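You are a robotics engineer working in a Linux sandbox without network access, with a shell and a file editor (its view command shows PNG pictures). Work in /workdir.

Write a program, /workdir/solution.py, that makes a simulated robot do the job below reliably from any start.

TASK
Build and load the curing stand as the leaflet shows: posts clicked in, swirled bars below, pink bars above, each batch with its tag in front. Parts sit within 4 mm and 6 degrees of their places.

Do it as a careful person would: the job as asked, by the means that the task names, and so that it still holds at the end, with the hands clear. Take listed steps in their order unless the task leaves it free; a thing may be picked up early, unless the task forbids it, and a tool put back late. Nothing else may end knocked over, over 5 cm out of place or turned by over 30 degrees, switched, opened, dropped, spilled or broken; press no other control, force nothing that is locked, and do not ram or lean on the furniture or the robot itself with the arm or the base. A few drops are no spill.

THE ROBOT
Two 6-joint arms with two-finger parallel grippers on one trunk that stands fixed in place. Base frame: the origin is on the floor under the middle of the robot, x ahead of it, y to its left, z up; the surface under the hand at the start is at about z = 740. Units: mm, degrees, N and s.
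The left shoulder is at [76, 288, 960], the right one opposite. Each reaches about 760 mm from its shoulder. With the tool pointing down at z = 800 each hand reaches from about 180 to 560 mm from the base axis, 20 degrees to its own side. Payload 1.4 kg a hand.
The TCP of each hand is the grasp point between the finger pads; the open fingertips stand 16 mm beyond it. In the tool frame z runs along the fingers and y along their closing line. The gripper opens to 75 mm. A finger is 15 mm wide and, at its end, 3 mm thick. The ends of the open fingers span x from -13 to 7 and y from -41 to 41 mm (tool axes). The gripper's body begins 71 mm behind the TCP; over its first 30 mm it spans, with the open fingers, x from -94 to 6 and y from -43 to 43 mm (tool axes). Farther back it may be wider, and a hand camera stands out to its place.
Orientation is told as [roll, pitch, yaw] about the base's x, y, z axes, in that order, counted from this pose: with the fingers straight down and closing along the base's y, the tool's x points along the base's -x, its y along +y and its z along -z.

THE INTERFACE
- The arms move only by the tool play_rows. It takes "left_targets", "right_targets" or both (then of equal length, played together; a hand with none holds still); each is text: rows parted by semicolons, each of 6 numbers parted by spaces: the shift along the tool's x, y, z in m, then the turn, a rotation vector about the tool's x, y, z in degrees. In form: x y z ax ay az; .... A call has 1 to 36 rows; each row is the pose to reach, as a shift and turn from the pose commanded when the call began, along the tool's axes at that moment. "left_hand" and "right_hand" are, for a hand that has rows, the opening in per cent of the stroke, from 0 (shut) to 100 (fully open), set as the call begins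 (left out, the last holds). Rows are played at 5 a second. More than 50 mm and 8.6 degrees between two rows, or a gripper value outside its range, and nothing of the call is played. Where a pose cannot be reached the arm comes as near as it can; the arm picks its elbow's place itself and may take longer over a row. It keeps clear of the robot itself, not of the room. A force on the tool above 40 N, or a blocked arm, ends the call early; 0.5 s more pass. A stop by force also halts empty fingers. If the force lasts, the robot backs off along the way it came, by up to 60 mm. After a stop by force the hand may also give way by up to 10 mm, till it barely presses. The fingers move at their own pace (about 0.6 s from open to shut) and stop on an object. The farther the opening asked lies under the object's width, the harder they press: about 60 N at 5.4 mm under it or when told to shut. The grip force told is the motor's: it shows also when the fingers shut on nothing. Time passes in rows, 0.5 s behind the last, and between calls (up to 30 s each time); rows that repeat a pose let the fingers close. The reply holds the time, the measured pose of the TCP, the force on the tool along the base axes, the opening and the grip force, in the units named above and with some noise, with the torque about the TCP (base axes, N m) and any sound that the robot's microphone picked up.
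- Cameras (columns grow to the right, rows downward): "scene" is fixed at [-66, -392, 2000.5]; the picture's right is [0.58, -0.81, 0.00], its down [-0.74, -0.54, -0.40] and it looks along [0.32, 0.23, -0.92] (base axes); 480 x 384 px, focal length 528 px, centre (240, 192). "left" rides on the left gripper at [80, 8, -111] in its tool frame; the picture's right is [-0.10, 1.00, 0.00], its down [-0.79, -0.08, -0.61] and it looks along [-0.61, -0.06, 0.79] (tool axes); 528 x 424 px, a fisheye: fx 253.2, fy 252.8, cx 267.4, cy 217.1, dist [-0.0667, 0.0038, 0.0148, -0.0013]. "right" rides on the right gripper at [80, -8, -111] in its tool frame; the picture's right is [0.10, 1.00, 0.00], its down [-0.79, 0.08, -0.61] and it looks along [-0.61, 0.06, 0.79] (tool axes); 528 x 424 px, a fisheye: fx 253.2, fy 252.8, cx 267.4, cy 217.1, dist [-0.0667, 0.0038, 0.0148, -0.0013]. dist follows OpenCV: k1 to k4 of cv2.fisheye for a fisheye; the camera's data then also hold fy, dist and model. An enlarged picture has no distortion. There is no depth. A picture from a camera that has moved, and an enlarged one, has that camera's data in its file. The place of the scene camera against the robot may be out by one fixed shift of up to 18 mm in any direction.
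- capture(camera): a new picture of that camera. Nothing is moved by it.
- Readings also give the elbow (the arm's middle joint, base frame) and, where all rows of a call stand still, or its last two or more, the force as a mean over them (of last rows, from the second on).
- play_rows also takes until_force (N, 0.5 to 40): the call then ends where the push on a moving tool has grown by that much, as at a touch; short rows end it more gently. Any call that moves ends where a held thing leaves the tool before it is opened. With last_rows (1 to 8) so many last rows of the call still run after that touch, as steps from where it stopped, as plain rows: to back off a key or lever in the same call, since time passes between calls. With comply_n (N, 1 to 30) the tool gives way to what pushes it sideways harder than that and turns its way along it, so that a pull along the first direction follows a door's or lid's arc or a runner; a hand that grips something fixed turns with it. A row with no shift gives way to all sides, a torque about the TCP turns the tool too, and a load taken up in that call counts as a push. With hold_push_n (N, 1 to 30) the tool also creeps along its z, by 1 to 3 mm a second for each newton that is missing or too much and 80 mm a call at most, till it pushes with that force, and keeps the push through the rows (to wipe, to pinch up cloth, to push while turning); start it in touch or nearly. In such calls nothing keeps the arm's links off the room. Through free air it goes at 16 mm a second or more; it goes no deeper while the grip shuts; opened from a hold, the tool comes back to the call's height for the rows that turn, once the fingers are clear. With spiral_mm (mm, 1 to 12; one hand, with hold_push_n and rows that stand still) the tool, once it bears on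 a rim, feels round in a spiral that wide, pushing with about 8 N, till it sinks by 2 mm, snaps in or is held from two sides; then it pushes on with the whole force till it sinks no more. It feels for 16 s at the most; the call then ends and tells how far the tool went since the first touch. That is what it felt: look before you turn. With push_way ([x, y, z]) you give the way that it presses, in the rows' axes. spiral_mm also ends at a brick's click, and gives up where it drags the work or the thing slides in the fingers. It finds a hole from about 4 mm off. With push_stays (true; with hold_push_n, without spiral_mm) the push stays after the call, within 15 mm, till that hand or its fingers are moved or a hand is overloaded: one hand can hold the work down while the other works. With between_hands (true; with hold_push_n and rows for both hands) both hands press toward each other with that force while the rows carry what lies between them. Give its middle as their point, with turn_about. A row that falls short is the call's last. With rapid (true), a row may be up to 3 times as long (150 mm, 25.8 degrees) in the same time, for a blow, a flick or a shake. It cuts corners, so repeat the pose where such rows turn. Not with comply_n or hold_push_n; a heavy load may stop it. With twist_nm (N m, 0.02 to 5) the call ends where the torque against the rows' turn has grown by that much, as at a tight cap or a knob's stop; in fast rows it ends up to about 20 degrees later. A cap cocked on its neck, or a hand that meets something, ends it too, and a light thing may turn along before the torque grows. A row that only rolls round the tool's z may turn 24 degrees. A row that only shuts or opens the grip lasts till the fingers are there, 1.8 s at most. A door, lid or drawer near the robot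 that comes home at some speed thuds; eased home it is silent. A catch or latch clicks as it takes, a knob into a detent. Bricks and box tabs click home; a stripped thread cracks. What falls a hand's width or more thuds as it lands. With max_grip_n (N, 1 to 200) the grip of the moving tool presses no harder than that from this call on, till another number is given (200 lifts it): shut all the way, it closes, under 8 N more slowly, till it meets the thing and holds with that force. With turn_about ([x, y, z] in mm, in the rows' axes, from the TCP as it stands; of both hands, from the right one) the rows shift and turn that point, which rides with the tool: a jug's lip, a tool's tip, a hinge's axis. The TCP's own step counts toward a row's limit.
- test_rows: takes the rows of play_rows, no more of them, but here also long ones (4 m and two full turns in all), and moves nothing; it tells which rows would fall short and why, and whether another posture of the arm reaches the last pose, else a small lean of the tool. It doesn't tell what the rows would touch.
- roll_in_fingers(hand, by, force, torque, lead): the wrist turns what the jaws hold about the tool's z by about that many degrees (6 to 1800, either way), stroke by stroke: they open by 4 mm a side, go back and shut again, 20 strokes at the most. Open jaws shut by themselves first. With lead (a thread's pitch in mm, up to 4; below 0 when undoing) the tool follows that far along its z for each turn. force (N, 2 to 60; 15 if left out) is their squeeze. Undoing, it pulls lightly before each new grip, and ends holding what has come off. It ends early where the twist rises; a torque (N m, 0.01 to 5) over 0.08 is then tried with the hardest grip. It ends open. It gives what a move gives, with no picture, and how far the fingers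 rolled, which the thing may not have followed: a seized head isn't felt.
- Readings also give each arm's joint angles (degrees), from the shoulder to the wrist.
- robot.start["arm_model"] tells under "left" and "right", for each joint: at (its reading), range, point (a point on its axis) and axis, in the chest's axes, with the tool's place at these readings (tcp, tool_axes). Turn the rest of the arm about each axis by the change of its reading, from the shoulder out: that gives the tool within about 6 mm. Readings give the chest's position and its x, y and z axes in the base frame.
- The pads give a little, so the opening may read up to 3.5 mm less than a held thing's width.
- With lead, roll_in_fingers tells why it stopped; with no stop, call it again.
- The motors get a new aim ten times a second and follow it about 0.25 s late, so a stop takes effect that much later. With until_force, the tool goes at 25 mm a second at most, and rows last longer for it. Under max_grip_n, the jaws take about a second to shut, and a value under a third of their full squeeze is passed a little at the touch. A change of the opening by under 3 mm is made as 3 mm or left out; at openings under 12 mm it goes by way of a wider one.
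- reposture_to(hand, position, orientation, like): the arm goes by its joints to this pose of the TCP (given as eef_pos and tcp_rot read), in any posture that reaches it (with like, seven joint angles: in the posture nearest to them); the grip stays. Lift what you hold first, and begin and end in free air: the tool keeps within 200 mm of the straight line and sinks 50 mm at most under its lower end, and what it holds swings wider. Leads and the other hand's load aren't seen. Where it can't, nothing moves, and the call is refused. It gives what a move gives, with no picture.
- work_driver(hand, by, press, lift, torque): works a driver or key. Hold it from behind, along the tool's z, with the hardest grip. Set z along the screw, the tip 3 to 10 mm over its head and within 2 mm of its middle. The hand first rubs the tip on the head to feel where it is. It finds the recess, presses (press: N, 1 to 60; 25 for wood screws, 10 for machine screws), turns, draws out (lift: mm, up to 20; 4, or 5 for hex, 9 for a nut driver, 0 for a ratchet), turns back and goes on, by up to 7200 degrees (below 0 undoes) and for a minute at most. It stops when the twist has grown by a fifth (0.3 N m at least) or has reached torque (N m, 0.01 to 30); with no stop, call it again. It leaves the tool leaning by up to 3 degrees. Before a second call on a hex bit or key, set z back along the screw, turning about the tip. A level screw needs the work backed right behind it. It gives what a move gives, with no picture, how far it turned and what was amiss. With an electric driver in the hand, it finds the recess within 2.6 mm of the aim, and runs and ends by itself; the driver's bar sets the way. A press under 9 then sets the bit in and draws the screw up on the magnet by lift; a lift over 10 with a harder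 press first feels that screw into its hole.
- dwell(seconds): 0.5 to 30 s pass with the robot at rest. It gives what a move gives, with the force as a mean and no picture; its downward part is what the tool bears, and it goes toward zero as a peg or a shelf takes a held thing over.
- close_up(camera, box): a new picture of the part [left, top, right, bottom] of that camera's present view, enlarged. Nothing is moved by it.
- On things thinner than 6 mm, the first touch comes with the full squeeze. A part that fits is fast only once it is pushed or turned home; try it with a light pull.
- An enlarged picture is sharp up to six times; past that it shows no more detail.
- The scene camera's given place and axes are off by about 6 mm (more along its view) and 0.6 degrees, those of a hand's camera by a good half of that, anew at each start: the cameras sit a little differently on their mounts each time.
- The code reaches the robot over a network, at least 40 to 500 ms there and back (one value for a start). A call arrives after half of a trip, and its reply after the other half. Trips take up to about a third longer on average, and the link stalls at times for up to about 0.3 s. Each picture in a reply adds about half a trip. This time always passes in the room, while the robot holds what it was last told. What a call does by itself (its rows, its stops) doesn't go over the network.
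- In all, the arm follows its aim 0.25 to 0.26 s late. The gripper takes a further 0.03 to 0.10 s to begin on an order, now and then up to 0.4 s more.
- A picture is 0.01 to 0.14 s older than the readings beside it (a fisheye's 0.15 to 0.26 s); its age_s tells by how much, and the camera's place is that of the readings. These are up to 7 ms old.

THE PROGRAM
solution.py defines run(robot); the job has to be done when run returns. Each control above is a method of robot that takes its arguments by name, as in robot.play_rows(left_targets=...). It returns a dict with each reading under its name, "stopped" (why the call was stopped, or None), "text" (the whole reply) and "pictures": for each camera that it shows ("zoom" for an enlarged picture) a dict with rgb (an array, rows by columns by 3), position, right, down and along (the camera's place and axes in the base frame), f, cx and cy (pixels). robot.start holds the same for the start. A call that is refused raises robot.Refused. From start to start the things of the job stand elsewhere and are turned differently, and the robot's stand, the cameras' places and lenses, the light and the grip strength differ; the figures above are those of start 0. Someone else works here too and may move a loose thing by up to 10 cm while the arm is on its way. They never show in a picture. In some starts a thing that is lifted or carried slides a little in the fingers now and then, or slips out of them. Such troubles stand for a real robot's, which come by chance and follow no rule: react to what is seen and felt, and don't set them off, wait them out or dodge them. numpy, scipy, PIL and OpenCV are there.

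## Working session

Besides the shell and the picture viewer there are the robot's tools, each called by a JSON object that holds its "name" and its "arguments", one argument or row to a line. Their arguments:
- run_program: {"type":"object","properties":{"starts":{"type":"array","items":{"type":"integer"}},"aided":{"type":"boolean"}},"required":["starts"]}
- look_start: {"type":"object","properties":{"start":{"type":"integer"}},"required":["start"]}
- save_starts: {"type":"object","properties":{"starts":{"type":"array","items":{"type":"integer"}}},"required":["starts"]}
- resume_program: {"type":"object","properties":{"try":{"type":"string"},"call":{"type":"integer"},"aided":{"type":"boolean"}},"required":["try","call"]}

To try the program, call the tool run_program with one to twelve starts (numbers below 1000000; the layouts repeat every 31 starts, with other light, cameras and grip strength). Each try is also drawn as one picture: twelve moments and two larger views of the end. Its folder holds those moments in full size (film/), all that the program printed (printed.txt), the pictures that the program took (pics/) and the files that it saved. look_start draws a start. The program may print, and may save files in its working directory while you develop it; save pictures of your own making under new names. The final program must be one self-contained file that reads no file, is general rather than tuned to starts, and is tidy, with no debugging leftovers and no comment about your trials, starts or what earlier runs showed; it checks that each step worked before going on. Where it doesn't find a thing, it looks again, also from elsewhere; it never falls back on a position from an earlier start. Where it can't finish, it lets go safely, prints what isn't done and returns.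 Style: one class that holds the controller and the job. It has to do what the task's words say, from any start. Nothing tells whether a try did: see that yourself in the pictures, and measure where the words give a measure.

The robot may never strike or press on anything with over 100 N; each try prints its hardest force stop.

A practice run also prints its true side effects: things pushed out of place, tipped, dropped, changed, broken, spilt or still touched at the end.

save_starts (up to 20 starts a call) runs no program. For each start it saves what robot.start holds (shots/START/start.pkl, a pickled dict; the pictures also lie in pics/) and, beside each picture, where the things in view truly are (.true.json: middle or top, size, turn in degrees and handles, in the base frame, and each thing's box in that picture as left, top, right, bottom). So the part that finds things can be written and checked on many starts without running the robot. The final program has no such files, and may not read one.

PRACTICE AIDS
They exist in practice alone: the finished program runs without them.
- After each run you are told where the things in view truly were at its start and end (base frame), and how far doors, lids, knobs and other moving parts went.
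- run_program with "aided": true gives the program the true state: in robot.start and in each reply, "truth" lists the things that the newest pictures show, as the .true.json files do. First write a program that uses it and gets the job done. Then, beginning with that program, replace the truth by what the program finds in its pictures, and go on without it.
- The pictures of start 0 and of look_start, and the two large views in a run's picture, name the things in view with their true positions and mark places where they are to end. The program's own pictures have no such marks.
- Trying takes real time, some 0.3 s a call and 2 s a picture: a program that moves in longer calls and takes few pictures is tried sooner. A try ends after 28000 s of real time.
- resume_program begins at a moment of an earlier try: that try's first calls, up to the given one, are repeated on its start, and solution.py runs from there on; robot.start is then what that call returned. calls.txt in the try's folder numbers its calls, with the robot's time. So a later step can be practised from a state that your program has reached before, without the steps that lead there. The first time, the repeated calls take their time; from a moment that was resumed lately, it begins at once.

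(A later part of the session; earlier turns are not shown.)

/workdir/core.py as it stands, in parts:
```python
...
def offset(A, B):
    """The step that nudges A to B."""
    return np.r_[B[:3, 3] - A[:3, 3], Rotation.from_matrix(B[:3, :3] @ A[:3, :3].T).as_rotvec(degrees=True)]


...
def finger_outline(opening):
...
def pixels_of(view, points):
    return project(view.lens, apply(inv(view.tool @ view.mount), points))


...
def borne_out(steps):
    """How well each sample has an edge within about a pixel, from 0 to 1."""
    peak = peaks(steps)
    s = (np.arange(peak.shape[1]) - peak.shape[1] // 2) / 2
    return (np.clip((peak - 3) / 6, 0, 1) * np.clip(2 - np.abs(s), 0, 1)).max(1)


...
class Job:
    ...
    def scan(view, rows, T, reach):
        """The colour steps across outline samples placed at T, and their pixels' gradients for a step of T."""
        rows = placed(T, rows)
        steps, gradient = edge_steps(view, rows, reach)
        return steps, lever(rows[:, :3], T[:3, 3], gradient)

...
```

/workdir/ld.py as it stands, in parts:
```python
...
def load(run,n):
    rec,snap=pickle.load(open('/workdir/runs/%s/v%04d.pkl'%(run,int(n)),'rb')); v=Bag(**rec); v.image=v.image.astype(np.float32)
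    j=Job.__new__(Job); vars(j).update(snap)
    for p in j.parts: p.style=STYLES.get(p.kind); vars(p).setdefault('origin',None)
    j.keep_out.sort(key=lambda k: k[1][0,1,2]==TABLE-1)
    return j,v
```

```bash
cd /workdir; sed -n 1,300p parts/f_job.py
```

```text
    # ------------------------------------------------------------ planning a transfer

    def grasps(self, part, goal, awkward):
        """Ways to hold a part, the likeliest first; awkward ones (1 or 2) are off its middle, by the fingertips or steep.

        Each gives the hand, the part's turn at the pick and at the goal (it looks the same either way),
        the tool's pose in the part's frame, and how far the tool leans sideways at the pick."""
        def grasp(tilt, shift=(0, 0, 0), yaw=0):
            R = tool_turn(yaw, tilt)
            return pose(np.array([0, 0, part.style.height]) + shift - R @ PAD, R)

        def bearing(hand, T):
            return np.degrees(np.arctan2(*(T[:3, 3] - shoulder(hand))[1::-1])) - heading(T)

        hands = sorted(SIDE, key=lambda hand: -SIDE[hand] * (part.T[1, 3] + goal[1, 3]))
        if part.kind == 'post':
            swings = (0, 25, -25, 50, -50)
            return [(hand, bearing(hand, part.T) + a, bearing(hand, goal) + b, grasp(tilt), 0)
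                    for tilt, hand, b, a in product((43, 50) if awkward else (15, 22, 29, 36), hands, swings, swings)]
        if part.kind == 'green shelf':
            return [(hand, 0, 0, grasp(tilt, (0, 48 * SIDE[hand] if awkward else 0, 0)), 0)
                    for tilt, hand in product((10, 5, 15, 0, 20, -5), hands)]
        if part.style is FACE_STYLE:
            return [(hand, 0, 0, grasp(tilt, (0, -15, 0), 90), -lean) for lean, tilt, hand in
                    product((15, 18) if awkward else (0, 3, 6, 9, 12), (35, 40, 10, 0) if awkward == 2 else (25, 20, 30), hands)]
        if 'tag' in part.kind:
            return [(hand, 0, 0, grasp(tilt), lean) for lean, tilt, hand in
                    product((3, -3, 9, -9) if awkward else (0, 6, -6), (20, 25, 15, 30, 32.5, 35, 40), hands)]
        if awkward == 2 and part.base is not self.table:
            return []
        if awkward < 2 and abs(goal[2, 0]) > 0.5:       # a fallen bar is held near the end that is to come up
            end = goal[2, 0] * (BOXES[part.kind][0, 1, 0] - 20)
            return [(hand, flip, 0, grasp(tilt, (end, 0, 0)), lean) for lean, tilt, hand, flip in
                    product((7, -7, 12, -12) if awkward else (0,), (45, 50, 40) if end < 0 else (-30, -35, -25), hands, (0, 180))]
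        higher = 9 if awkward and part.style is not FLAT_STYLE else 0
        shifts, tilts = [(x, 0, higher) for x in (0, -20, 20, -31, 31)[:1 + 2 * awkward]], (10, 20, 0, 28, -10, 35)
        if awkward == 2:
            hands.sort(key=lambda hand: -SIDE[hand] * part.T[1, 3])
            return [(hand, flip, 0, grasp(tilt, shift), lean) for hand, lean, shift, tilt, flip in
                    product(hands, (17, -17, 21, -21), shifts, tilts, (0, 180))]
        return [(hand, flip, 0, grasp(tilt, shift), lean) for lean, shift, tilt, hand, flip in
                product((0, 7, -7, 14, -14), shifts, tilts, hands, (0, 180))]

    def in_reach(self, plan, spare):
        """Whether the arm reaches both ends of a plan with that much to spare."""
        pick, place, entry = self.ends(plan)
        return all(self.reaches(plan.hand, tool, margin + spare) for tool, margin in (
            (pick, 2), (place, 4), (entry, 3), (raised(pick, plan.part.style.clear), -1), (raised(entry, 15), 1)))

    def ends(self, plan):
        """The tool's poses at the pick, at the seat and at the seat's mouth; a brushing grasp only draws its bar out."""
        if plan.brushing:
            return (plan.part.T @ plan.taking,) * 3
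        return (plan.part.T @ plan.taking, plan.base.T @ plan.seat @ plan.grasp,
                plan.base.T @ self.mouth(plan.part.kind, plan.seat) @ plan.grasp)

    @staticmethod
    def leeway(plan, opening):
        """How far fingers so wide open stay from the part as they pass it, and from its neighbours."""
        points, itself = hand_points(opening), solids([(plan.part.T, BOXES[plan.part.kind])])
        tools = [raised(plan.part.T @ plan.taking, z) for z in (0, 10, 20)]
        return (min(gap(apply(T, points[points[:, 2] > 12] if plan.brushing else points), itself) for T in tools),
                gap(apply(tools[0], points[points[:, 2] > -55]), plan.others))

    def fits(self, plan, spare):
        """Whether the hand has room at both ends of a plan, with that much to spare."""
        style = plan.part.style
        openings, berth = (plan.opening, style.width + 8, style.width), max(spare - style.room, 0)
        rooms = (self.clearance(plan.hand, raised(T, z), hand_points(opening), plan.others, berth)
                 for T, opening in zip(self.ends(plan), openings) for z in (0, 15, 30))
        return (self.leeway(plan, plan.opening)[0] >= min(2.2 + spare / 3, 3.8, style.room)
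                and all(room >= min(spare, style.room) for room in rooms))

    def feasible(self, plan):
        """Whether a plan can be carried out; it is given the opening that leaves the fingers most leeway."""
        part, ends = plan.part, self.ends(plan)[:2]
        if (any(joint_margin(joints(plan.hand, T)) < -12 for T in ends)
                or any(np.allclose(plan.taking, T) for T in part.failed) or not self.in_reach(plan, plan.spare)):
            return False
        for plan.opening in sorted(np.minimum(part.style.width + OPENINGS, 75), key=lambda wide: -min(self.leeway(plan, wide))):
            if self.fits(plan, plan.spare):
                start, goal = (raised(T, part.style.depth + 10) for T in ends)
                carried = self.loaded_hand(part, inv(plan.grasp))
                return plan.brushing or self.route(plan.hand, start, goal, carried, plan.others) is not None
        return False

    def plan(self, parts, base, *seats, demands=DEMANDS):
        """A way to bring one of the parts to one of the seats on the base, with room to spare if there is any; else None."""
        for (spare, awkward), part, seat in product(demands, parts, seats):
            others, brushing = self.obstacles(part), awkward == 2 and 'bar' in part.kind
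            for hand, turn, end_turn, grasp, lean in self.grasps(part, base.T @ seat, awkward):
                pivot = apply(grasp, PAD) - (0, 0, 14 * brushing)
                leaning = nudged(pose(pivot), np.r_[0, 0, 0, lean * np.cross(grasp[:3, 1], [0, 0, 1])]) @ pose(-pivot)
                plan = Bag(hand=hand, part=part, base=base, seat=seat @ pose(R=rz(end_turn)), turn=pose(R=rz(turn)), grasp=grasp,
                           taking=pose(R=rz(turn)) @ leaning @ grasp, spare=spare, others=others, brushing=brushing)
                if self.feasible(plan):
                    self.note('plan', part.kind, part.number, hand, 'turn', turn, end_turn, 'tilt', np.degrees(np.arcsin(grasp[:3, 2] @ np.cross(grasp[:3, 1], [0, 0, 1]))), 'lean', lean, 'at', pivot, 'open', plan.opening, 'spare', spare, self.leeway(plan, plan.opening), 'J3', self.posture(hand, raised(self.ends(plan)[0], part.style.clear))[2])
                    return plan
        return None

    # ------------------------------------------------------------ taking and setting parts

    def follow(self, view, part):
        """Refits a part that stands where it was last seen; False if it is not there."""
        if part.number < len(self.marks):
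            return view.support.get(part.kind, 0) > 0.7
        fits, view.tool = [], self.true_pose(view.hand)
        for wide in (1, 3):
            T, support = self.fit([view], part, part.T, part.style.spread * wide)
            self.note('follow', part.kind, part.number, offset(part.T, T), support)
            fits.append((support - 0.02 * (wide - 1), T))
            if support > 0.8:
                break
        support, T = max(fits, key=lambda fit: fit[0])
        if support <= PROOF[plain(part.kind)]:
            return False
        if part.base is self.rack:      # its seat there is known, so the fit serves this view alone
            part.T = T
        else:
            self.set_at(part, part.base, T)
        return True

    def approach(self, plan):
        """Looks at the part from just above it; False if the plan no longer suits what is seen."""
        hand, part, style = plan.hand, plan.part, plan.part.style
        self.travel(hand, raised(part.T @ plan.taking, style.clear), plan.opening)
        view = self.look(hand)
        if not self.follow(view, part):
            part.failed.append(plan.taking)
            raise Trouble('the %s is not where it was' % part.kind, part)
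        for other in self.parts:
            if (other is not part and other.T is not None and other.base is self.table
                    and np.linalg.norm(offset(other.T, part.T)[:3]) < 90):
                self.follow(view, other)
        plan.others = self.obstacles(part)
        astray, spare = offset(view.tool, raised(part.T @ plan.taking, style.clear))[:3], 0.6 * min(plan.spare, 5)
        return np.linalg.norm(astray) < 12 and self.in_reach(plan, spare) and self.fits(plan, spare)

    def check_grip(self, view, part, hanging):
        """Refits the held part: as a rule it has hardly moved; else it has turned or, if it hangs free, slid down."""
        play, start, best = part.style.play, view.tool @ part.grip, 0.5
        wide = np.maximum(3 * play, (4, 0, 0, 0, 6, 0))
        for slide, spread, enough in ((0, play, 1), (6, play, 0.88), (12, play, 0.88), (0, wide, 0.6), (10, wide, 0.6)):
            if best < enough and (hanging or not slide):
                T, support = self.fit([view], part, raised(start, -slide), spread, apply(view.tool, PAD))
                if support > best + 0.07:
                    self.note('grip', part.kind, offset(start, T), support)
                    part.grip, best = inv(view.tool) @ T, support

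    def sight(self, view, part, base, hanging=False):
        """Measures the held part and its base in one view; gives the base's pose as the tool's readings would have it."""
        view.tool = self.true_pose(part.hand)
        self.check_grip(view, part, hanging)
        under = self.fit([view], base, base.T, (1.5, 1.5, 2, 0.3, 0.3, 0.3))[0]
        if part.style.narrow:
            close, start, pad = self.enlarged(view, self.foot(part)), view.tool @ part.grip, apply(view.tool, PAD)
            T, support = self.fit([close], part, start, part.style.fine, pad)
            for shift in part.style.mixups if support < 0.8 else ():
                loose = np.maximum(part.style.fine, (1.5, 0, 1.5, 0, 1.5, 0) if part.kind == 'post' else (0, 0, 0, 0, 3, 0))
                other, share = self.fit([close], part, start @ pose(shift), loose, pad)
                T, support = (other, share) if share > support + 0.12 else (T, support)
            under = self.fit([close], base, under, (0.3, 0.3, 0.03, 0.01, 0.01, 0.02))[0]
            self.note('close', offset(view.tool @ part.grip, T), offset(base.T, under)[:3], support)
            self.zoomed(close, part, T, base, under)
            part.grip = inv(view.tool) @ T
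        return under

    def zoomed(self, *a):
        pass

    def foot(self, part):
        return apply(self.true_pose(part.hand) @ part.grip, (0, 0, -part.style.foot))

    def poise(self, plan, shift):
        """Brings the fingers over the part; where they have little leeway, a look shows whether they have come there."""
        hand, part = plan.hand, plan.part
        for _ in range(3):
            before = self.reading(hand)
            self.trim(hand, shift @ part.T @ plan.taking, 1.5 * GRASP_SLACK)
            if min(self.leeway(plan, plan.opening)) > 7.5 or np.linalg.norm(offset(before, self.reading(hand))[:2]) < 0.5:
                return
            if not self.follow(self.look(hand), part):
                raise Trouble('the %s is not where it was' % part.kind, part)
            self.note('poise', offset(shift @ part.T @ plan.taking, self.true_pose(hand)))

    def take(self, plan):
        hand, part, style, aside = plan.hand, plan.part, plan.part.style, np.zeros(3)

        def pick(height=0.0):
            return raised(part.T @ plan.taking, height)

        for _ in range(3):
            self.poise(plan, pose(aside + (0, 0, style.clear)))
            self.glide(hand, [raised(self.true_pose(hand), pick()[2, 3] - self.true_pose(hand)[2, 3])], 15)
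            miss, across = offset(pick(), self.true_pose(hand)), unit(pick()[:3, 1] * [1, 1, 0])
            if miss[2] < 9:
                break
            self.note('BLOCKED', miss)
            aside = across * np.clip((aside - 0.6 * miss[:3]) @ across, -3, 3)
            self.glide(hand, [pose(aside) @ pick(style.clear)], 15)
        else:
            part.failed.append(plan.taking)
            raise Trouble('the fingers do not pass the %s' % part.kind, part)
        self.trim(hand, pick(), GRASP_SLACK, pulses=5)
        self.note('at grasp', offset(pick(), self.true_pose(hand)))
        step = offset(inv(plan.taking) @ plan.turn, inv(self.true_pose(hand)) @ part.T @ plan.turn) * [1, 0, 1, 0, 1, 0]
        self.set_fingers(hand, 0, style.force)
        self.note('closed', self.opening(hand), self.reply[hand + '_grip_force'])
        excess = self.opening(hand) - style.width
        if plan.brushing or not -0.5 * style.width < excess < (1 if 'bar' in part.kind else 2):
            if 'bar' in part.kind and part.base is self.table and -4 < excess < 8:
                self.draw_out(plan)
            part.failed.append(plan.taking)
            self.set_fingers(hand, plan.opening)
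            self.glide(hand, [pick(style.clear)], 15)
            raise Trouble('the fingers have no good hold of the %s' % part.kind, part)
        plan.source, from_table, part.origin = pick(), part.base is self.table, (part.base, part.seat)
        part.hand, part.grip, part.base, part.done = hand, nudged(inv(plan.grasp), step), None, False
        if part.kind == 'swirled bar':
            view = self.look(hand)
            if from_table:
                self.find_foot(view, part)
            self.learn_stripes(view, part)
        overhang = TRUNK_FRONT + 3 - min(apply(part.T, skin(*box, 100))[:, 0].min() for box in BOXES[part.kind])
        ahead, rises = (overhang + 5, (8, style.depth + 10)) if overhang > 0 else (0, (style.depth + 10,))
        self.glide(hand, [pose((ahead, 0, rise)) @ plan.source for rise in rises], 8)       # clear of the trunk's edge first

    def draw_out(self, plan):
        """Shifts a bar that leaning fingers pinch askew away from the trunk and its neighbours, to be taken squarely there."""
        hand, bar, start = plan.hand, plan.part, self.true_pose(plan.hand)
        carried, others = np.r_[self.loaded_hand(bar, inv(start) @ bar.T), hand_points(plan.opening)], self.neighbours(bar)

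        def leeway(step):
            return gap(apply(pose(step + (0, 0, 8)) @ start, carried), plan.others)

        def room(step):
            place = bar.T[:3, 3] + step
            return gap(place[None], others, 120.0) + 3 * min(place[0] - TRUNK_FRONT, 90)

        steps = [rz(way) @ (far, 0, 0) for far, way in product((30, 22, 15, 10), range(0, 360, 30))]
        least = min(4, leeway(np.zeros(3)))
        free = [s for s in steps if min(leeway(s), leeway(s / 2)) >= least and self.reaches(hand, pose(s) @ start, 1)]
        step = max(free, key=room, default=np.zeros(3))
        self.glide(hand, [pose(share * step + (0, 0, z)) @ start for share, z in ((0, 3), (1, 3), (1, 0))], 8)
        self.set_at(bar, self.table, pose(step) @ bar.T)
        self.note('drawn', step, self.opening(hand))

    def hover(self, part, mouth):
        """The tool's pose from which the shoulder alone would swing the held part down to a pose."""
        return self.swung(part.hand, mouth @ inv(part.grip), HOVER)

    @staticmethod
    def mouth(kind, seat):
        """Where a part enters its seat; a post leans, so that the hole's rim guides the edge of its peg."""
        style = STYLES[kind]
        if kind == 'post':
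            return seat @ pose((-POST_SHORT, 0, 0), ry(POST_LEAN)) @ pose((0, 0, style.foot))
        return raised(seat, style.depth)

    def line_up(self, part, base, mouth, slack):
        """Steers the held part, by sight, over the mouth of its seat."""
        hand = part.hand
        for k in range(6):
            view = self.look(hand)
            if view.support.get(base.kind, 0) < 0.5:
                raise Trouble('the %s is not where it was' % base.kind, base)
            hover = self.hover(part, self.sight(view, part, base, True) @ mouth)
            tip = apply(part.grip, (0, 0, -part.style.foot))
            miss = self.misses(hand, self.read_pose(hand, hover), tip, True)[0]
            self.note('miss', miss)
            if k and (np.abs(miss) < 1.3 * slack).all():
                return
            if np.linalg.norm(miss * [1, 1, 0.5, 2, 2, 2]) > 12:
                self.travel(hand, raised(hover, 6))
            else:
                self.trim(hand, hover, slack, tip, True)

    def miss(self, part, T):
        """How far the held part is from a pose by the readings."""
        return offset(T, self.true_pose(part.hand) @ part.grip)

    def land(self, part, base, mouth):
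        """Swings the lined-up part down and says whether it has entered.

        Resting on the rim it is at a known height, which shows how far its distance from the camera was misjudged."""
        hand, before = part.hand, np.inf
        for _ in range(3):
            self.swing(hand, min(-7 - self.miss(part, base.T @ mouth)[2], -5))
            view = self.capture(hand)
            under = self.sight(view, part, base)
            miss = self.miss(part, under @ mouth)
            flex = miss[2] - self.miss(part, base.T @ mouth)[2]
            self.note('in', self.miss(part, base.T @ mouth), 'seen', miss, self.reply[hand + '_wrist_force'])
            if miss[2] < -3:
                return np.abs(miss[3:5]).max() < 5 and np.abs(miss[:2]).max() < (3 if part.style.narrow else 6)
            if flex > (0.8 if part.style.narrow else 1.6) or before - 0.7 < miss[2] < 4:
                ray = self.foot(part) - (view.tool @ view.mount)[:3, 3]
                if part.style.narrow and miss[2] < 7:
                    part.grip = inv(view.tool) @ pose(-ray * miss[2] / ray[2]) @ view.tool @ part.grip
                break
```

```bash
cd /workdir; sed -n 301,600p parts/f_job.py
```

```text
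            before = miss[2]
        return False

    def feel_in(self, post, place):
        """Lands the leaning post, slides it on till its peg catches in the hole and rights it; says whether it has sunk in."""
        hand = post.hand
        for _ in range(3):
            height = self.foot(post)[2] - place[2, 3]
            if height < 0.3:
                break
            self.swing(hand, -4 - height)
        q, start, ahead = self.angles(hand), self.foot(post), place[:3, 0]
        way = unit(ahead @ self.misses(hand, self.reading(hand), apply(post.grip, (0, 0, -PEG_DOWN)), False)[1][:3, 3:5])
        leads = [friction(q) * np.r_[0, 1, 0, way + 1.2 * rock * way[::-1] * [1, -1], 0] for rock in (0, 1, 1, -1, -1, 0)]
        for force in (1.0, 1.5, 2.0, 2.5, 3.0):
            self.play(hand, [self.aim_for(hand, q, lead, force * ahead - [0, 0, 3]) for lead in leads])
            self.note('slid', force, apply(inv(place), start), (self.foot(post) - start) @ place[:3, :3])
            if (self.foot(post) - start) @ ahead > 2.5:
                break
        upright = pose(self.foot(post) + [0, 0, PEG_DOWN - 3], place[:3, :3])
        self.glide(hand, [upright @ inv(post.grip)], 2.5, push=0.5 * ahead - [0, 0, 5])
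        miss = self.miss(post, self.sight(self.capture(hand), post, self.bottom) @ inv(self.bottom.T) @ place)
        self.note('in', self.miss(post, place), 'seen', miss, self.reply[hand + '_wrist_force'])
        return miss[2] < PEG_DOWN - 4 and np.linalg.norm(miss[:2]) < 5

    def click_home(self, post, place):
        """Presses a post that stands in its hole, ever harder, till it clicks."""
        hand = post.hand
        self.glide(hand, [place @ inv(post.grip)], 6)
        self.note('down', self.miss(post, place), self.reply[hand + '_wrist_force'])
        q, force = self.angles(hand), 0
        for more in (10, 17, 21, 25, 29, 33):
            pressed = self.press(hand, q, np.r_[np.linspace(force, more, 4)[1:], more, more])
            force, clicked = more, 'snap' in self.reply['text']
            self.note('press', force, self.miss(post, place), self.reply[hand + '_wrist_force'], clicked)
            if clicked or not pressed:
                break
        if pressed:
            self.press(hand, self.angles(hand), np.linspace(force, 0, 6)[1:])
        return clicked

    def put(self, part, base, seat):
        """Lands the held part lightly on its seat, time and again and ever farther from the middle, until it goes in."""
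        hand, style, mouth = part.hand, part.style, self.mouth(part.kind, seat)
        self.travel(hand, raised(self.hover(part, base.T @ mouth), 6))
        outward = unit((seat[:3, 3] - apply(inv(base.T), shoulder(hand)))[:2])
        for x, y, yaw in SEARCH * style.stride + np.r_[style.ahead * outward, 0]:
            self.line_up(part, base, nudged(mouth, np.array([x, y, 0, 0, 0, yaw])), style.slack)
            if part.kind == 'post':
                if self.feel_in(part, base.T @ seat) and self.click_home(part, base.T @ seat):
                    return
            elif self.land(part, base, mouth) and self.lower(part, base, seat):
                return
            height = self.miss(part, base.T @ mouth)[2]
            if height < -4 or part.kind == 'post':
                self.glide(hand, [raised(self.true_pose(hand), HOVER + 4 - height)], 10)
            else:
                self.swing(hand, max(HOVER + 2 - height, 5))
        raise Trouble('the %s does not go in' % part.kind)

    def stand(self, tag, seat):
        """Sets a tag down between the barely open fingers, and rights it with them till it is seen to stand by itself."""
        hand = tag.hand
        self.travel(hand, raised(self.table.T @ seat, 16) @ inv(tag.grip))
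        for height in (8, 1.5):
            self.look(hand)
            self.trim(hand, raised(self.table.T @ seat, height) @ inv(tag.grip), np.array([4, 4, 1.5, 0.7, 0.7, 3]), pulses=6)
        self.note('stand', self.miss(tag, self.table.T @ seat), self.reply[hand + '_wrist_force'])
        for _ in range(6):
            self.set_fingers(hand, CAGE)
            self.play(hand, [self.aim[hand]] * 3)
            view = self.capture(hand)
            close = self.enlarged(view, self.foot(tag))
            T, support = self.fit([close], tag, view.tool @ tag.grip, (1, 1, 1.5, 0.5, 2, 0.5), self.foot(tag))
            self.note('cage', self.opening(hand), offset(view.tool @ tag.grip, T), np.degrees(T[2, 0]), support)
            if support > 0.7 and abs(T[2, 0]) < np.radians(1.3):
                return
            self.set_fingers(hand, 0)
        raise Trouble('the %s does not stand' % tag.kind)

    def set_down(self, bar, seat):
        """Sets a fallen bar on the table, turned over its end."""
        hand = bar.hand
        self.travel(hand, raised(self.table.T @ seat, 20) @ inv(bar.grip))
        self.check_grip(self.look(hand), bar, True)
        self.trim(hand, raised(self.table.T @ seat, 10) @ inv(bar.grip), np.array([5, 5, 3, 1.5, 1.5, 3]), pulses=6)
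        self.glide(hand, [raised(self.table.T @ seat, -4) @ inv(bar.grip)], 6)
        self.note('set down', self.miss(bar, self.table.T @ seat), self.reply[hand + '_wrist_force'])

    def lower(self, part, base, seat):
        """Lowers a part that has entered its seat and says whether it has reached the bottom."""
        hand = part.hand
        for beyond in (2, 7):
            self.glide(hand, [raised(base.T @ seat, -beyond) @ inv(part.grip)], 6)
            self.note('down', self.miss(part, base.T @ seat), self.reply[hand + '_wrist_force'])
            if self.miss(part, base.T @ seat)[2] < 1.5:
                break
        miss = self.miss(part, self.sight(self.capture(hand), part, base) @ seat)
        self.note('seen', miss)
        return self.sits(part.kind, miss)

    @staticmethod
    def sits(kind, miss):
        """Whether a part that misses its seat by so much is down in it at every corner."""
        rise = miss[2] + np.radians(np.abs(miss[3:5])) @ BOXES[kind][:, 1, 1::-1].max(0)
        limit = 3.5 if kind == 'green shelf' else 5.5       # smaller parts sink the rest of the way by themselves
        return -limit < miss[2] and rise < limit and np.linalg.norm(miss[:2]) < 4 and np.abs(miss[3:]).max() < 5

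    def let_go(self, part, base, seat):
        """Opens the fingers, draws back and sees whether the part sits in its place."""
        hand, style = part.hand, part.style
        if base is self.table:
            T, across = inv(base.T) @ self.true_pose(hand) @ part.grip, 90
            if abs(seat[2, 0]) > 0.5:
                posture, across = ('tall ', 0) if style is FLAT_STYLE else ('', 90)
                self.rename(part, posture + plain(part.kind))
            seat = pose((*T[:2, 3], seat[2, 3]), rz(heading(T @ pose(R=rz(90))) - across))
        part.hand = part.stripes = None
        self.set_in(part, base, seat)
        self.set_fingers(hand, style.width + (22 if base is self.table else 9))
        if part is self.green:
            self.doubt(part, 5 * LYING, afresh=True)
        self.doubt(self.bottom, LYING)
        self.glide(hand, [raised(self.true_pose(hand), style.clear)], 12)
        view = self.look(hand)
        if part.kind != 'post':
            self.check_seat(view, part)
        part.done = base is not self.table

    def check_seat(self, view, part):
        """Raises Trouble unless the part is seen in its seat; another pose has to fit clearly better to be believed."""
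        fits = [self.fit([view], part, part.T, spread) for spread in ((1, 1, 0.5, 0.5, 1, 1), (2, 2, 4, 4, 4, 3))]
        T, support = max(fits, key=lambda fit: fit[1] + 0.2 * self.sits(part.kind, offset(part.T, fit[0])))
        self.note('result', part.kind, offset(part.T, T), support)
        if support < PROOF[plain(part.kind)] - 0.1:
            raise Trouble('the %s is not seen in its place' % part.kind, part)
        if not self.sits(part.kind, offset(part.T, T)):
            self.set_at(part, part.base, T)
            raise Trouble('the %s sits badly' % part.kind)

    def transfer(self, planner):
        """Carries out what the planner proposes, asking it anew where a close look shows things otherwise."""
        if not self.held(self.task.hand):
            for _ in range(5):
                plan = planner()
                if plan is None:
                    raise Trouble('no arm reaches')
                self.task = plan
                self.checkpoint(plan.part.kind.replace(' ', '_'))
                if self.approach(plan):
                    break
            self.take(plan)
        part, base, seat = self.task.part, self.task.base, self.task.seat
        if base is not self.table:
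            self.put(part, base, seat)
        elif 'tag' in part.kind:
            self.stand(part, seat)
        else:
            self.set_down(part, seat)
        self.let_go(part, base, seat)

    # ------------------------------------------------------------ the leaflet's steps

    def next_bar(self, shelf, kind):
        """Fills the pockets from the far end; a pocket beyond the first arm's reach is served by way of a nearer one.

        A fallen bar is cleared off a shelf at once; on the table it waits till there is most room."""
        seats, bars = [pose((0, y, POCKET_FLOOR + BAR[2])) for y in POCKETS], self.of_kind(kind)
        fallen = sorted(self.of_kind('tall ' + kind) + self.of_kind('flat ' + kind), key=lambda bar: bar.base is self.table)
        if fallen and fallen[0].base is not self.table:
            return self.righting(fallen[0])
        loose = sorted((bar for bar in bars if not bar.done), key=lambda bar: (bar.base is not shelf, bar.T[0, 3]))
        filled = {np.abs(POCKETS - bar.seat[1, 3]).argmin(): bar for bar in bars if bar.done}
        side = 1 if kind == BATCH['left'] else -1
        empty = sorted((k for k in range(6) if k not in filled), key=lambda k: side * k)
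        passing = [bar for k, bar in filled.items() if side * k > side * empty[0]]
        plan = self.plan(passing + loose, shelf, seats[empty[0]])
        for k in empty[1:]:
            plan = plan or self.plan(loose, shelf, seats[k])
        for bar in fallen:
            plan = plan or self.righting(bar)
        return plan

    def righting(self, bar):
        """A plan to turn a fallen bar over its end onto a free spot, or else to take it there as it lies.

        A flat bar comes to stand tall, a tall one as it should."""
        spots, others = lattice((250, -330, TABLE), (450, 330, TABLE), 50) + (0, self.bottom.T[1, 3], 0), self.neighbours(bar)
        spots = sorted(spots, key=lambda p: 0.03 * np.linalg.norm(p - bar.T[:3, 3]) - gap(p[None], others, 120.0))
        chosen = [spots[0]]
        for p in spots[:20]:
            if len(chosen) < 3 and np.linalg.norm(chosen - p, axis=1).min() > 90:
                chosen.append(p)
        back, (long, _, high) = inv(self.table.T), BOXES[bar.kind][0, 1]
        turned = [back @ pose(p + (0, 0, long), rz(yaw) @ ry(pitch))
                  for p, pitch, yaw in product(chosen, (90, -90), range(-120, 121, 30))]
        return (self.plan([bar], self.table, *turned, demands=DEMANDS[:5])
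                or self.plan([bar], self.table, *(back @ pose(p + (0, 0, high)) for p in chosen)))

    def next_post(self):
        posts = self.of_kind('post')
        x, y = HOLES[sum(post.done for post in posts)]
        loose = sorted((post for post in posts if not post.done), key=lambda post: (post.base is self.rack, -y * post.T[1, 3]))
        return self.plan(loose, self.bottom, pose((x, y, SHELF_TOP)))

    def aside(self, tag):
        """A plan to stand a tag on the table: where the swirled bars were, or else beyond the pink ones."""
        def spots(xs, ys, yaws):
            return [pose((x, self.bottom.T[1, 3] + y, TABLE + TAG[2]), rz(yaw)) for y, x, yaw in product(ys, xs, yaws)]

        obstacles, room = self.obstacles(tag), lattice((-25, -35, 0), (25, 35, 30), 10)
        beyond = spots(range(355, 480, 20), range(-380, -345, 5), (-90,))
        beyond.sort(key=lambda T: -gap(apply(T, room), obstacles, 40.0))
        return self.plan([tag], self.table, *(inv(self.table.T) @ T for T in spots((325,), (245,), (0,)) + beyond[:3]))

    def fill(self, kind, planner, finished=lambda part: part.done):
        """Transfers parts till all of a kind are finished; after a mishap it looks and begins the transfer anew."""
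        troubles = 0
        for _ in range(30):
            if all(finished(part) for part in self.parts if plain(part.kind) == kind):
                return
            try:
                self.transfer(planner)
            except Trouble as trouble:
                self.note('TROUBLE', trouble)
                self.checkpoint('trouble')
                troubles += 1
                if troubles > 8:
                    raise
                self.recover(trouble.missing)
        raise Trouble('the work on the %ss makes no headway' % kind)

    def recover(self, missing):
        """Draws the working hand up, and looks for what has gone missing."""
        hand, tool = self.task.hand, self.true_pose(self.task.hand)
        for rise in 45, 30, 15:
            if tool[2, 3] + rise < 960 and self.reaches(hand, raised(tool, rise), 0):
                self.glide(hand, [raised(tool, rise)], 12)
                break
        if missing is None:
            self.look(hand)
        elif missing.number < len(self.marks):
            self.refind_mark(missing, hand)
        else:
            self.refind_part(missing, hand)

    def give_up(self):
        """Sets what is held down where it came from, and takes the hands away."""
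        hand, part = self.task.hand, self.held(self.task.hand)
        if part:
            with suppress(Trouble):
                self.travel(hand, raised(self.task.source, part.style.depth + 10))
                self.glide(hand, [self.task.source], 8)
            part.hand = None
            self.set_fingers(hand, part.style.width + 12)
            self.glide(hand, [raised(self.true_pose(hand), part.style.clear)], 12)
        self.rest()

    def rest(self):
        for hand in SIDE:
            self.travel(hand, REST[hand])

    def checkpoint(self, name):
        pass

    def build(self):
        bottom, green, slot = self.bottom, self.green, pose((SLOT_X, 0, SLOT_FLOOR + TAG[2]))
        swirl_tag, rose_tag = self.of_kind('swirl tag'), self.of_kind('rose tag')
        self.fill('swirled bar', lambda: self.next_bar(bottom, 'swirled bar'))
        self.fill('swirl tag', lambda: self.plan(swirl_tag, bottom, slot))
        # The built stand bars the way to the rack, so the rose tag waits on the table for its turn.
        rose_tag[0].style = FACE_STYLE
        self.fill('rose tag', lambda: self.aside(rose_tag[0]), lambda tag: tag.base is self.table)
        rose_tag[0].style = TAG_STYLE
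        self.fill('post', self.next_post)
        self.fill('green shelf', lambda: self.plan([green], bottom, pose((0, 0, SHELF_TOP + POST_BODY))))
        self.fill('pink bar', lambda: self.next_bar(green, 'pink bar'))
        self.fill('rose tag', lambda: self.plan(rose_tag, green, slot))
        self.rest()

    def work(self):
        try:
            self.survey()
            self.build()
        except (Trouble, self.robot.Refused) as trouble:
            self.note('GIVEUP', trouble)
            undone = Counter(PARTS) - Counter(part.kind for part in self.parts if part.done)
            listed = ', '.join('%s (%d)' % item for item in undone.items()) or 'nothing'
            print('Stopped because %s. Not in place: %s.' % (trouble, listed))
            with suppress(Trouble, self.robot.Refused):
                self.give_up()
        else:
            print('The stand is built and loaded.')


def run(robot):
    Job(robot).work()
```

```bash
cd /workdir; cat tcal.py; cat ld.py; cat dev.py; ls runs/061_start29 | head -30; head -30 runs/061_start29/log.txt | cut -c1-220
```

```text
import glob,pickle,sys
from core import *
import core,dev
for d in sorted(glob.glob('runs/061_start*')+glob.glob('runs/058_start*')+glob.glob('runs/051_start*')):
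    f=sorted(glob.glob(d+'/ck*'))[0]; s=pickle.load(open(f,'rb'))
    s=s if isinstance(s,dict) else vars(s)
    print(d[5:], *[np.round(offset(s['nominal_mount'][h],s['mount'][h]),1) for h in SIDE])
import sys,pickle; sys.path.insert(0,'/workdir')
import numpy as np,cv2,core
from core import *
np.set_printoptions(precision=2,suppress=True,linewidth=200)
def load(run,n):
    rec,snap=pickle.load(open('/workdir/runs/%s/v%04d.pkl'%(run,int(n)),'rb')); v=Bag(**rec); v.image=v.image.astype(np.float32)
    j=Job.__new__(Job); vars(j).update(snap)
    for p in j.parts: p.style=STYLES.get(p.kind); vars(p).setdefault('origin',None)
    j.keep_out.sort(key=lambda k: k[1][0,1,2]==TABLE-1)
    return j,v
"""development wrapper: logs, overlays, checkpoints"""
import pickle,glob,time,os,traceback
import numpy as np
np.set_printoptions(precision=2,suppress=True,linewidth=220)
import core
from core import *
LOG=open('log.txt','w')
class Proxy:
    def __init__(s,r): s._r=r; s.n=0; s.start=r.start; s.Refused=r.Refused; s.truth=None
    def __getattr__(s,k):
        f=getattr(s._r,k)
        def g(**kw):
            s.n+=1; r=f(**kw)
            if 'truth' in r: s.truth=r['truth']
            return r
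        return g
def fmt(x):
    if isinstance(x,dict): return ' '.join(f'{k[0]}{fmt(v)}' for k,v in x.items())
    if isinstance(x,(float,np.floating)): return '%.2f'%x
    if isinstance(x,(np.ndarray,list,tuple)):
        try: return '['+' '.join('%.1f'%v if abs(v)>=3 else '%.2f'%v for v in np.ravel(x))+']'
        except Exception: return str(x)
    return str(x)
def draw(j,v,sc=2,extra=()):
    im=np.clip(v.image[:,:,::-1],0,255).astype(np.uint8); im=cv2.resize(im,None,fx=sc,fy=sc,interpolation=cv2.INTER_CUBIC)
    for p,T in [(p,j.pose_in(v,p)) for p in j.parts if p.T is not None]+list(extra):
        rows=j.showing(v,p,T)
        if not len(rows): continue
        w=borne_out(j.scan(v,rows,T,2)[0])
        for u,ww in zip(pixels_of(v,apply(T,rows[:,:3])),w):
            x,y=((u+.5)*sc).astype(int); im[max(y-1,0):y+1,max(x-1,0):x+1]=(255,0,0) if ww>.4 else (0,0,255)
    return im
class Dev(Job):
    def __init__(s,robot):
        s.pend=None; s.rec=[]
        super().__init__(Proxy(robot))
    def note(s,*w): print(s.robot.n,'%.0f'%s.reply['t'],*[fmt(x) for x in w],file=LOG,flush=True)
    def flush(s):
        if s.pend is not None:
            v,n=s.pend; s.pend=None
            cv2.imwrite('o%04d.jpg'%n,draw(s,v))
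            rec=dict(vars(v)); rec['lens']={k:x for k,x in v.lens.items() if k!='rgb'}; rec['image']=np.clip(v.image,0,255).astype(np.uint8)
            pickle.dump((rec,s.snapshot()),open('v%04d.pkl'%n,'wb'))
    def view_from(s,h,pic):
        s.flush(); v=super().view_from(h,pic); s.pend=(v,s.robot.n); return v
    def play(s,*a,**k):
        s.flush(); return super().play(*a,**k)
    def register(s,v,g=None):
        pre=s.true_pose(v.hand,v.read); super().register(v,g); s.note('look',v.hand,v.tool[:3,3],'jump',offset(pre,v.tool),v.support)
    def snapshot(s):
        d={k:v for k,v in vars(s).items() if k not in('robot','pend','rec')}; d['reply']={k:v for k,v in s.reply.items() if k!='pictures'}; return d
    def checkpoint(s,name):
        s.flush(); pickle.dump(s.snapshot(),open('ck%04d_%s.pkl'%(s.robot.n,name),'wb')); s.note('CHECKPOINT',name)
    @classmethod
    def restore(cls,robot,path):
        s=cls.__new__(cls); vars(s).update(pickle.load(open(path,'rb'))); s.pend=None; s.robot=Proxy(robot); s.defaults(); s.robot.n=int(os.path.basename(path)[2:6]); return s
    def zoomed(s,v,part,T,base,under):
        im=np.clip(v.image[:,:,::-1],0,255).astype(np.uint8).copy()
        for p,X in ((part,T),(base,under))[:2-(base is s.table)]:
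            rows=s.showing(v,p,X)
            if len(rows):
                for u,w in zip(pixels_of(v,apply(X,rows[:,:3])),borne_out(s.scan(v,rows,X,2)[0])): im[int(u[1]+.5),int(u[0]+.5)]=(255,255,0) if w>.4 else (0,0,255)
        cv2.imwrite('z%04d.png'%s.robot.n,im)
        rec=dict(vars(v)); rec['lens']={k:x for k,x in v.lens.items() if k!='rgb'}; rec['image']=np.clip(v.image,0,255).astype(np.uint8); rec['partT']=T; rec['under']=under
        pickle.dump((rec,s.snapshot()),open('v%04d.pkl'%s.robot.n,'wb'))
    def pulsed(s,h,q,step,pulse): s.note('  pulse',step,s.angles(h)-q)
    def defaults(s):
        for p in s.parts: vars(p).setdefault('failed',[]); vars(p).setdefault('origin',None); p.style=STYLES.get(p.kind)
        for k,v in dict(aim_doubt={hand: 4*LOST_AIM for hand in SIDE},stickiness={hand: np.array([0.15, 0.05, 0, 0, 0, 0]) for hand in SIDE}).items():
            if not hasattr(s,k): setattr(s,k,v)
def guarded(j,f):
    try: f()
    except Exception: traceback.print_exc(file=LOG); LOG.flush(); print(traceback.format_exc().split('\n')[-2][-150:])
    j.flush(); j.checkpoint('end')
_d=Dev.defaults
def defaults(s):
    _d(s); s.keep_out.sort(key=lambda k: k[1][0,1,2]==TABLE-1)
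    for p in s.parts: p.origin=p.origin or (s.table,pose((0,0,30)))
Dev.defaults=defaults
calls.txt
ck0023_swirled_bar.pkl
ck0055_swirled_bar.pkl
ck0086_swirled_bar.pkl
ck0113_swirled_bar.pkl
ck0139_swirled_bar.pkl
ck0201_swirled_bar.pkl
ck0203_swirled_bar.pkl
ck0222_trouble.pkl
ck0231_swirled_bar.pkl
ck0242_trouble.pkl
ck0251_swirled_bar.pkl
ck0281_swirl_tag.pkl
ck0316_rose_tag.pkl
ck0322_rose_tag.pkl
ck0351_post.pkl
ck0392_post.pkl
ck0460_post.pkl
ck0510_post.pkl
ck0621_green_shelf.pkl
ck0632_trouble.pkl
ck0636_green_shelf.pkl
ck0648_trouble.pkl
ck0652_green_shelf.pkl
ck0664_trouble.pkl
ck0668_green_shelf.pkl
ck0678_trouble.pkl
ck0682_green_shelf.pkl
ck0686_trouble.pkl
ck0690_green_shelf.pkl
1 4 glide left [0.30 0.80 -1.90 -0.10 0.10 0.00] q [22.9 7.9 98.4 73.7 0.00 -22.9] [-0.09 -0.19 -0.20 0.30 0.00 0.19] [1.00 1.00 1.00 -1.00 -1.00 -1.00]
2 9 glide right [0.70 -0.70 -0.30 -0.30 0.00 -0.20] q [-22.9 7.9 98.4 73.7 -0.00 22.9] [-0.01 -0.09 0.10 0.10 0.30 0.21] [-1.00 -1.00 1.00 -1.00 1.00 1.00]
3 13 glide left [-1.68 -2.01 0.30 -0.30 0.70 0.00] q [-20.4 12.7 89.3 78.0 0.00 20.4] [0.14 -0.34 0.34 -0.61 0.50 -0.14] [-1.00 1.00 -1.00 1.00 0.00 1.00]
4 13 look left [324.3 186.4 986.4] jump [0.63 3.2 1.12 1.12 -0.48 -0.04] b1.00 g1.00
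5 18 glide left [-0.46 0.09 -1.61 0.22 0.18 0.17] q [-30.5 34.4 74.9 51.6 9.8 28.7] [0.11 -0.24 0.17 -0.18 -0.15 -0.24] [-1.00 1.00 1.00 -1.00 1.00 1.00]
6 18 look left [462.7 77.3 911.4] jump [-0.76 2.82 -2.03 1.15 0.25 -2.09] b1.00
6 18 look left [463.3 77.0 911.5] jump [0.59 -0.28 0.17 0.02 -0.18 0.00] b1.00 r0.81
7 25 glide left [0.46 1.56 1.23 -0.23 -0.13 0.09] q [-16.5 43.9 58.7 77.3 -1.37 -61.2] [-0.23 0.10 0.11 -0.11 0.13 0.13] [1.00 1.00 -1.00 1.00 -1.00 -1.00]
8 25 look left [488.6 215.1 917.0] jump [-0.29 -0.26 0.76 0.15 -0.23 0.32] b1.00 g0.95 r1.00
9 29 glide left [-0.38 -2.10 -0.75 -0.00 -0.24 -0.10] q [-22.7 14.8 103.0 62.5 -1.59 -55.3] [0.37 0.07 -0.32 0.42 -0.09 -0.37] [-1.00 1.00 1.00 -1.00 0.00 1.00]
10 29 look left [355.8 213.2 914.2] jump [-0.82 0.49 -0.02 -0.01 0.36 0.19] b1.00 g1.00 r0.72
11 31 glide left [1.76 1.15 -0.41 -0.25 -0.02 -0.13] q [-34.8 -8.1 127.3 60.9 -1.43 -43.4] [-0.62 -0.00 -0.01 0.26 0.17 0.74] [-1.00 -1.00 1.00 -1.00 1.00 1.00]
12 31 look left [239.1 215.5 913.8] jump [0.35 -0.41 -0.79 0.18 0.24 -0.26] b1.00 g1.00 r0.97
12 31 bar swirled bar 0.92 [185.3 234.5] -84.93
12 31 bar swirled bar 0.91 [515.6 255.7] 83.27
12 31 bar swirled bar 0.90 [272.4 257.6] -74.63
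12 31 bar swirled bar 0.88 [338.6 236.6] -94.50
12 31 bar swirled bar 0.87 [436.1 253.2] -88.33
12 31 bar swirled bar 0.86 [388.3 264.8] -89.95
13 44 glide left [-0.71 1.37 0.58 0.74 0.03 0.12] q [23.1 8.0 98.5 73.5 -1.56 -21.0] [0.12 0.26 -0.21 0.21 -0.76 -0.24] [1.00 1.00 -1.00 -1.00 1.00 1.00]
14 48 glide right [-3.7 1.85 -0.50 0.50 0.70 0.30] q [20.3 12.7 89.4 78.0 -0.00 -20.3] [-0.17 0.25 -0.54 -0.11 -0.70 -0.13] [1.00 1.00 -1.00 1.00 1.00 -1.00]
15 48 look right [323.2 -184.0 972.4] jump [1.51 -0.51 -12.1 -1.28 2.04 2.95] b1.00 g1.00 r0.99
16 53 glide right [0.66 0.76 1.33 -0.24 -0.15 0.15] q [30.5 29.9 77.7 51.0 -10.6 -31.5] [-0.14 -0.19 0.67 -0.32 0.24 -0.11] [1.00 1.00 1.00 -1.00 -1.00 -1.00]
17 53 look right [462.4 -82.9 920.6] jump [5.0 -8.1 4.3 -0.77 0.23 0.21] b1.00 r0.97
18 60 glide right [0.17 -1.41 -2.68 -0.01 -0.15 -0.19] q [16.0 37.6 66.2 73.9 0.83 60.7] [0.22 0.11 -0.82 0.85 0.03 0.03] [-1.00 1.00 1.00 -1.00 1.00 1.00]
19 60 look right [467.8 -221.4 911.7] jump [-12.0 4.3 -0.63 0.29 0.45 -0.22] b1.00 g0.97 r1.00
20 64 glide right [0.37 0.13 2.23 -0.02 -0.38 0.17] q [20.7 11.0 104.4 61.8 0.44 56.3] [-0.03 0.37 0.07 -0.18 0.14 -0.10] [1.00 -1.00 1.00 -1.00 -1.00 -1.00]
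21 64 look right [351.0 -229.0 915.4] jump [1.24 -2.08 -1.78 0.13 -0.02 -0.08] b1.00 g1.00 r1.00
22 66 glide right [-1.87 -0.84 0.72 0.05 0.52 0.02] q [32.5 -13.2 127.6 62.6 0.36 44.5] [0.22 0.11 0.11 -0.68 -0.34 -0.17] [1.00 -1.00 1.00 1.00 1.00 -1.00]
23 66 look right [228.5 -229.8 916.2] jump [1.46 -1.17 0.04 -0.14 -0.36 0.06] b0.99 g1.00 r0.62
```

```bash
cd /workdir; ls runs/061_start29/pics | head -8; ls runs/061_start29/v00*.pkl | head -20; python3 tcal.py; ls shots | head -50
```

```text
000_left.json
000_left.png
000_right.json
000_right.png
000_scene.json
000_scene.png
005_left.json
005_left.png
runs/061_start29/v0002.pkl
runs/061_start29/v0004.pkl
runs/061_start29/v0006.pkl
runs/061_start29/v0008.pkl
runs/061_start29/v0010.pkl
runs/061_start29/v0012.pkl
runs/061_start29/v0015.pkl
runs/061_start29/v0017.pkl
runs/061_start29/v0019.pkl
runs/061_start29/v0021.pkl
runs/061_start29/v0023.pkl
runs/061_start29/v0028.pkl
runs/061_start29/v0031.pkl
runs/061_start29/v0036.pkl
runs/061_start29/v0041.pkl
runs/061_start29/v0044.pkl
runs/061_start29/v0046.pkl
runs/061_start29/v0048.pkl
runs/061_start29/v0050.pkl
runs/061_start29/v0052.pkl
051_start134 [-2.  -2.   3.6  0.1 -0.1  0.1] [ 3.9 -2.  -8.3  0.2  0.1  0.2]
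051_start136 [-0.3 -2.2  0.9 -0.2  0.1  0.2] [ 0.  -1.5 -0.5 -0.1  0.1  0.1]
051_start139 [-2.6  2.7  5.9 -0.3  0.1  0. ] [-4.7 -1.8  7.6  0.1  0.3 -0. ]
051_start142 [ 0.1 -0.6 -4.2  0.   0.  -0.1] [ 0.3 -1.   2.5 -0.2  0.2  0.1]
051_start155 [ 4.  -0.7 -1.8 -0.1 -0.1 -0. ] [-2.2 -0.6  1.8  0.1  0.1 -0. ]
051_start156 [ 0.1 -0.1  2.5  0.1  0.  -0.1] [-7.3 -0.1  6.5  0.1  0.1  0. ]
051_start157 [-6.   0.4  5.5 -0.2  0.   0.1] [-2.2 -0.6 -0.7 -0.1 -0.   0.1]
051_start158 [-3.7 -0.9 -5.4  0.  -0.1  0.1] [-4.6 -4.2  6.1  0.2  0.1  0.1]
051_start159 [-5.7 -0.3  4.7 -0.1  0.   0.1] [-0.4 -0.6  0.1  0.   0.4 -0. ]
051_start160 [ 0.5  2.6  1.1 -0.3  0.2  0.1] [-0.8  1.5 -0.4 -0.  -0.1  0. ]
051_start161 [ 1.9  0.  -0.4 -0.1 -0.1  0.2] [-4.7  4.1  4.3 -0.2 -0.1 -0.2]
051_start162 [ 1.1  0.7  1.6  0.2 -0.  -0. ] [ 1.   0.7 -4.1 -0.   0.   0.1]
058_start165 [-0.   1.4 -4.4 -0.1 -0.3 -0. ] [ 1.2 -0.2 -4.2 -0.1 -0.  -0. ]
058_start166 [ 0.4  0.5  0.7 -0.1 -0.  -0.1] [-3.8  1.8  2.2 -0.1  0.   0. ]
058_start167 [-3.8 -2.   4.7 -0.1  0.1 -0. ] [-1.3 -1.1 -1.4 -0.2  0.1  0.3]
058_start168 [ 2.5  0.4 -5.6 -0.3 -0.1  0.1] [ 0.2 -0.8 -5.8  0.  -0.   0. ]
058_start169 [-1.8  2.8  0.3 -0.4 -0.2  0.1] [-3.2  0.5  2.1 -0.  -0.1 -0.1]
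058_start170 [ 4.4 -1.   0.6 -0.1  0.   0. ] [-1.2  0.5  0.6  0.  -0.1 -0.1]
058_start171 [ 0.3  1.7 -2.2  0.   0.  -0.1] [-3.4  0.5  4.1  0.2  0.1 -0.2]
058_start172 [-5.7 -0.5  2.5 -0.1 -0.2  0.1] [-4.6  1.   2.8 -0.   0.1 -0. ]
058_start173 [-0.7  0.2 -0.1  0.  -0.1  0. ] [ 3.8 -1.3 -3.5 -0.1  0.   0.1]
058_start174 [-2.7  2.2 -1.  -0.1 -0.2 -0.1] [-1.3 -1.9 -2.4 -0.1  0.1  0.1]
058_start186 [ 0.5  0.1  2.6 -0.1  0.1 -0. ] [-3.4 -0.9  8.2 -0.3  0.   0.2]
058_start187 [ 0.5 -0.1  0.3 -0.   0.3 -0. ] [ 0.4 -1.5 -4.7  0.2  0.2 -0.1]
061_start188 [-2.5 -1.2  1.5 -0.2 -0.1  0.2] [ 1.5 -2.  -2.2  0.1  0.2 -0. ]
061_start20 [-0.6  2.4  3.3 -0.3  0.1 -0. ] [ 1.7 -0.2 -2.9  0.1 -0.  -0. ]
061_start21 [-2.1  1.9  2.2 -0.   0.1  0.1] [-0.5  2.4  0.4  0.3  0.2 -0.4]
061_start22 [ 1.7 -0.5 -6.1  0.1  0.1  0.1] [ 2.8 -2.9 -1.3  0.1  0.  -0.1]
061_start23 [-0.5 -4.3  0.   0.1  0.2  0. ] [-2.  -0.1  2.3  0.2  0.1 -0.1]
061_start24 [-0.8 -2.9 -3.4 -0.1 -0.1  0.2] [ 2.5  3.3 -1.  -0.4 -0.  -0.2]
061_start25 [-3.6 -0.8  1.6 -0.2  0.1  0.1] [ 4.4  1.8 -2.1  0.1  0.1 -0.1]
061_start26 [-3.7  1.1  4.6 -0.3 -0.2  0.1] [-0.9 -0.1 -3.   0.1 -0.1  0.1]
061_start27 [ 1.5  0.9 -3.2 -0.   0.  -0.1] [-0.9 -1.1  0.4  0.2 -0.1 -0.2]
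061_start28 [ 2.3  2.3 -5.2 -0.2 -0.  -0. ] [-1.4  2.   0.3  0.2 -0.  -0.3]
061_start29 [-3.4 -0.8  0.2  0.3 -0.1 -0.1] [  6.7   3.9 -12.7   0.   -0.1  -0.3]
061_start30 [ 3.3  0.8 -5.5 -0.1  0.  -0.1] [-6.3  1.9  3.2  0.1  0.1 -0.1]
0
1
2
3
4
5
6
7
8
9
```

```bash
cd /workdir; cat > tc2.py <<'E'
from ld import *
import json,sys
from PIL import Image
run,n=sys.argv[1],int(sys.argv[2])
j,v=load(run,n)
print(v.hand,v.opening,offset(j.nominal_mount[v.hand],v.mount))
ims=[]
for mount in (v.mount,j.nominal_mount[v.hand]):
    sc=3
    im=np.clip(v.image[:,:,::-1]*1.6,0,255).astype(np.uint8); im=cv2.resize(im,None,fx=sc,fy=sc,interpolation=cv2.INTER_CUBIC)
    b=Bag(image=v.image,lens=v.lens,tool=np.eye(4),mount=mount)
    rows=finger_outline(v.opening)
    w=borne_out(j.scan(b,rows,np.eye(4),2)[0]); print(w.mean())
    for u,ww in zip(pixels_of(b,rows[:,:3]),w):
        x,y=((u+.5)*sc).astype(int); im[max(y-1,0):y+1,max(x-1,0):x+1]=(255,255,0) if ww>.4 else (0,0,255)
    ims.append(im[170*sc:424*sc,60*sc:480*sc])
cv2.imwrite('v/m.jpg',np.vstack(ims))
E
python3 tc2.py 061_start29 15
```

```text
right 75.0 [  6.66   3.85 -12.69   0.03  -0.1   -0.33]
0.5065413693197413
0.06971315807766384
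```

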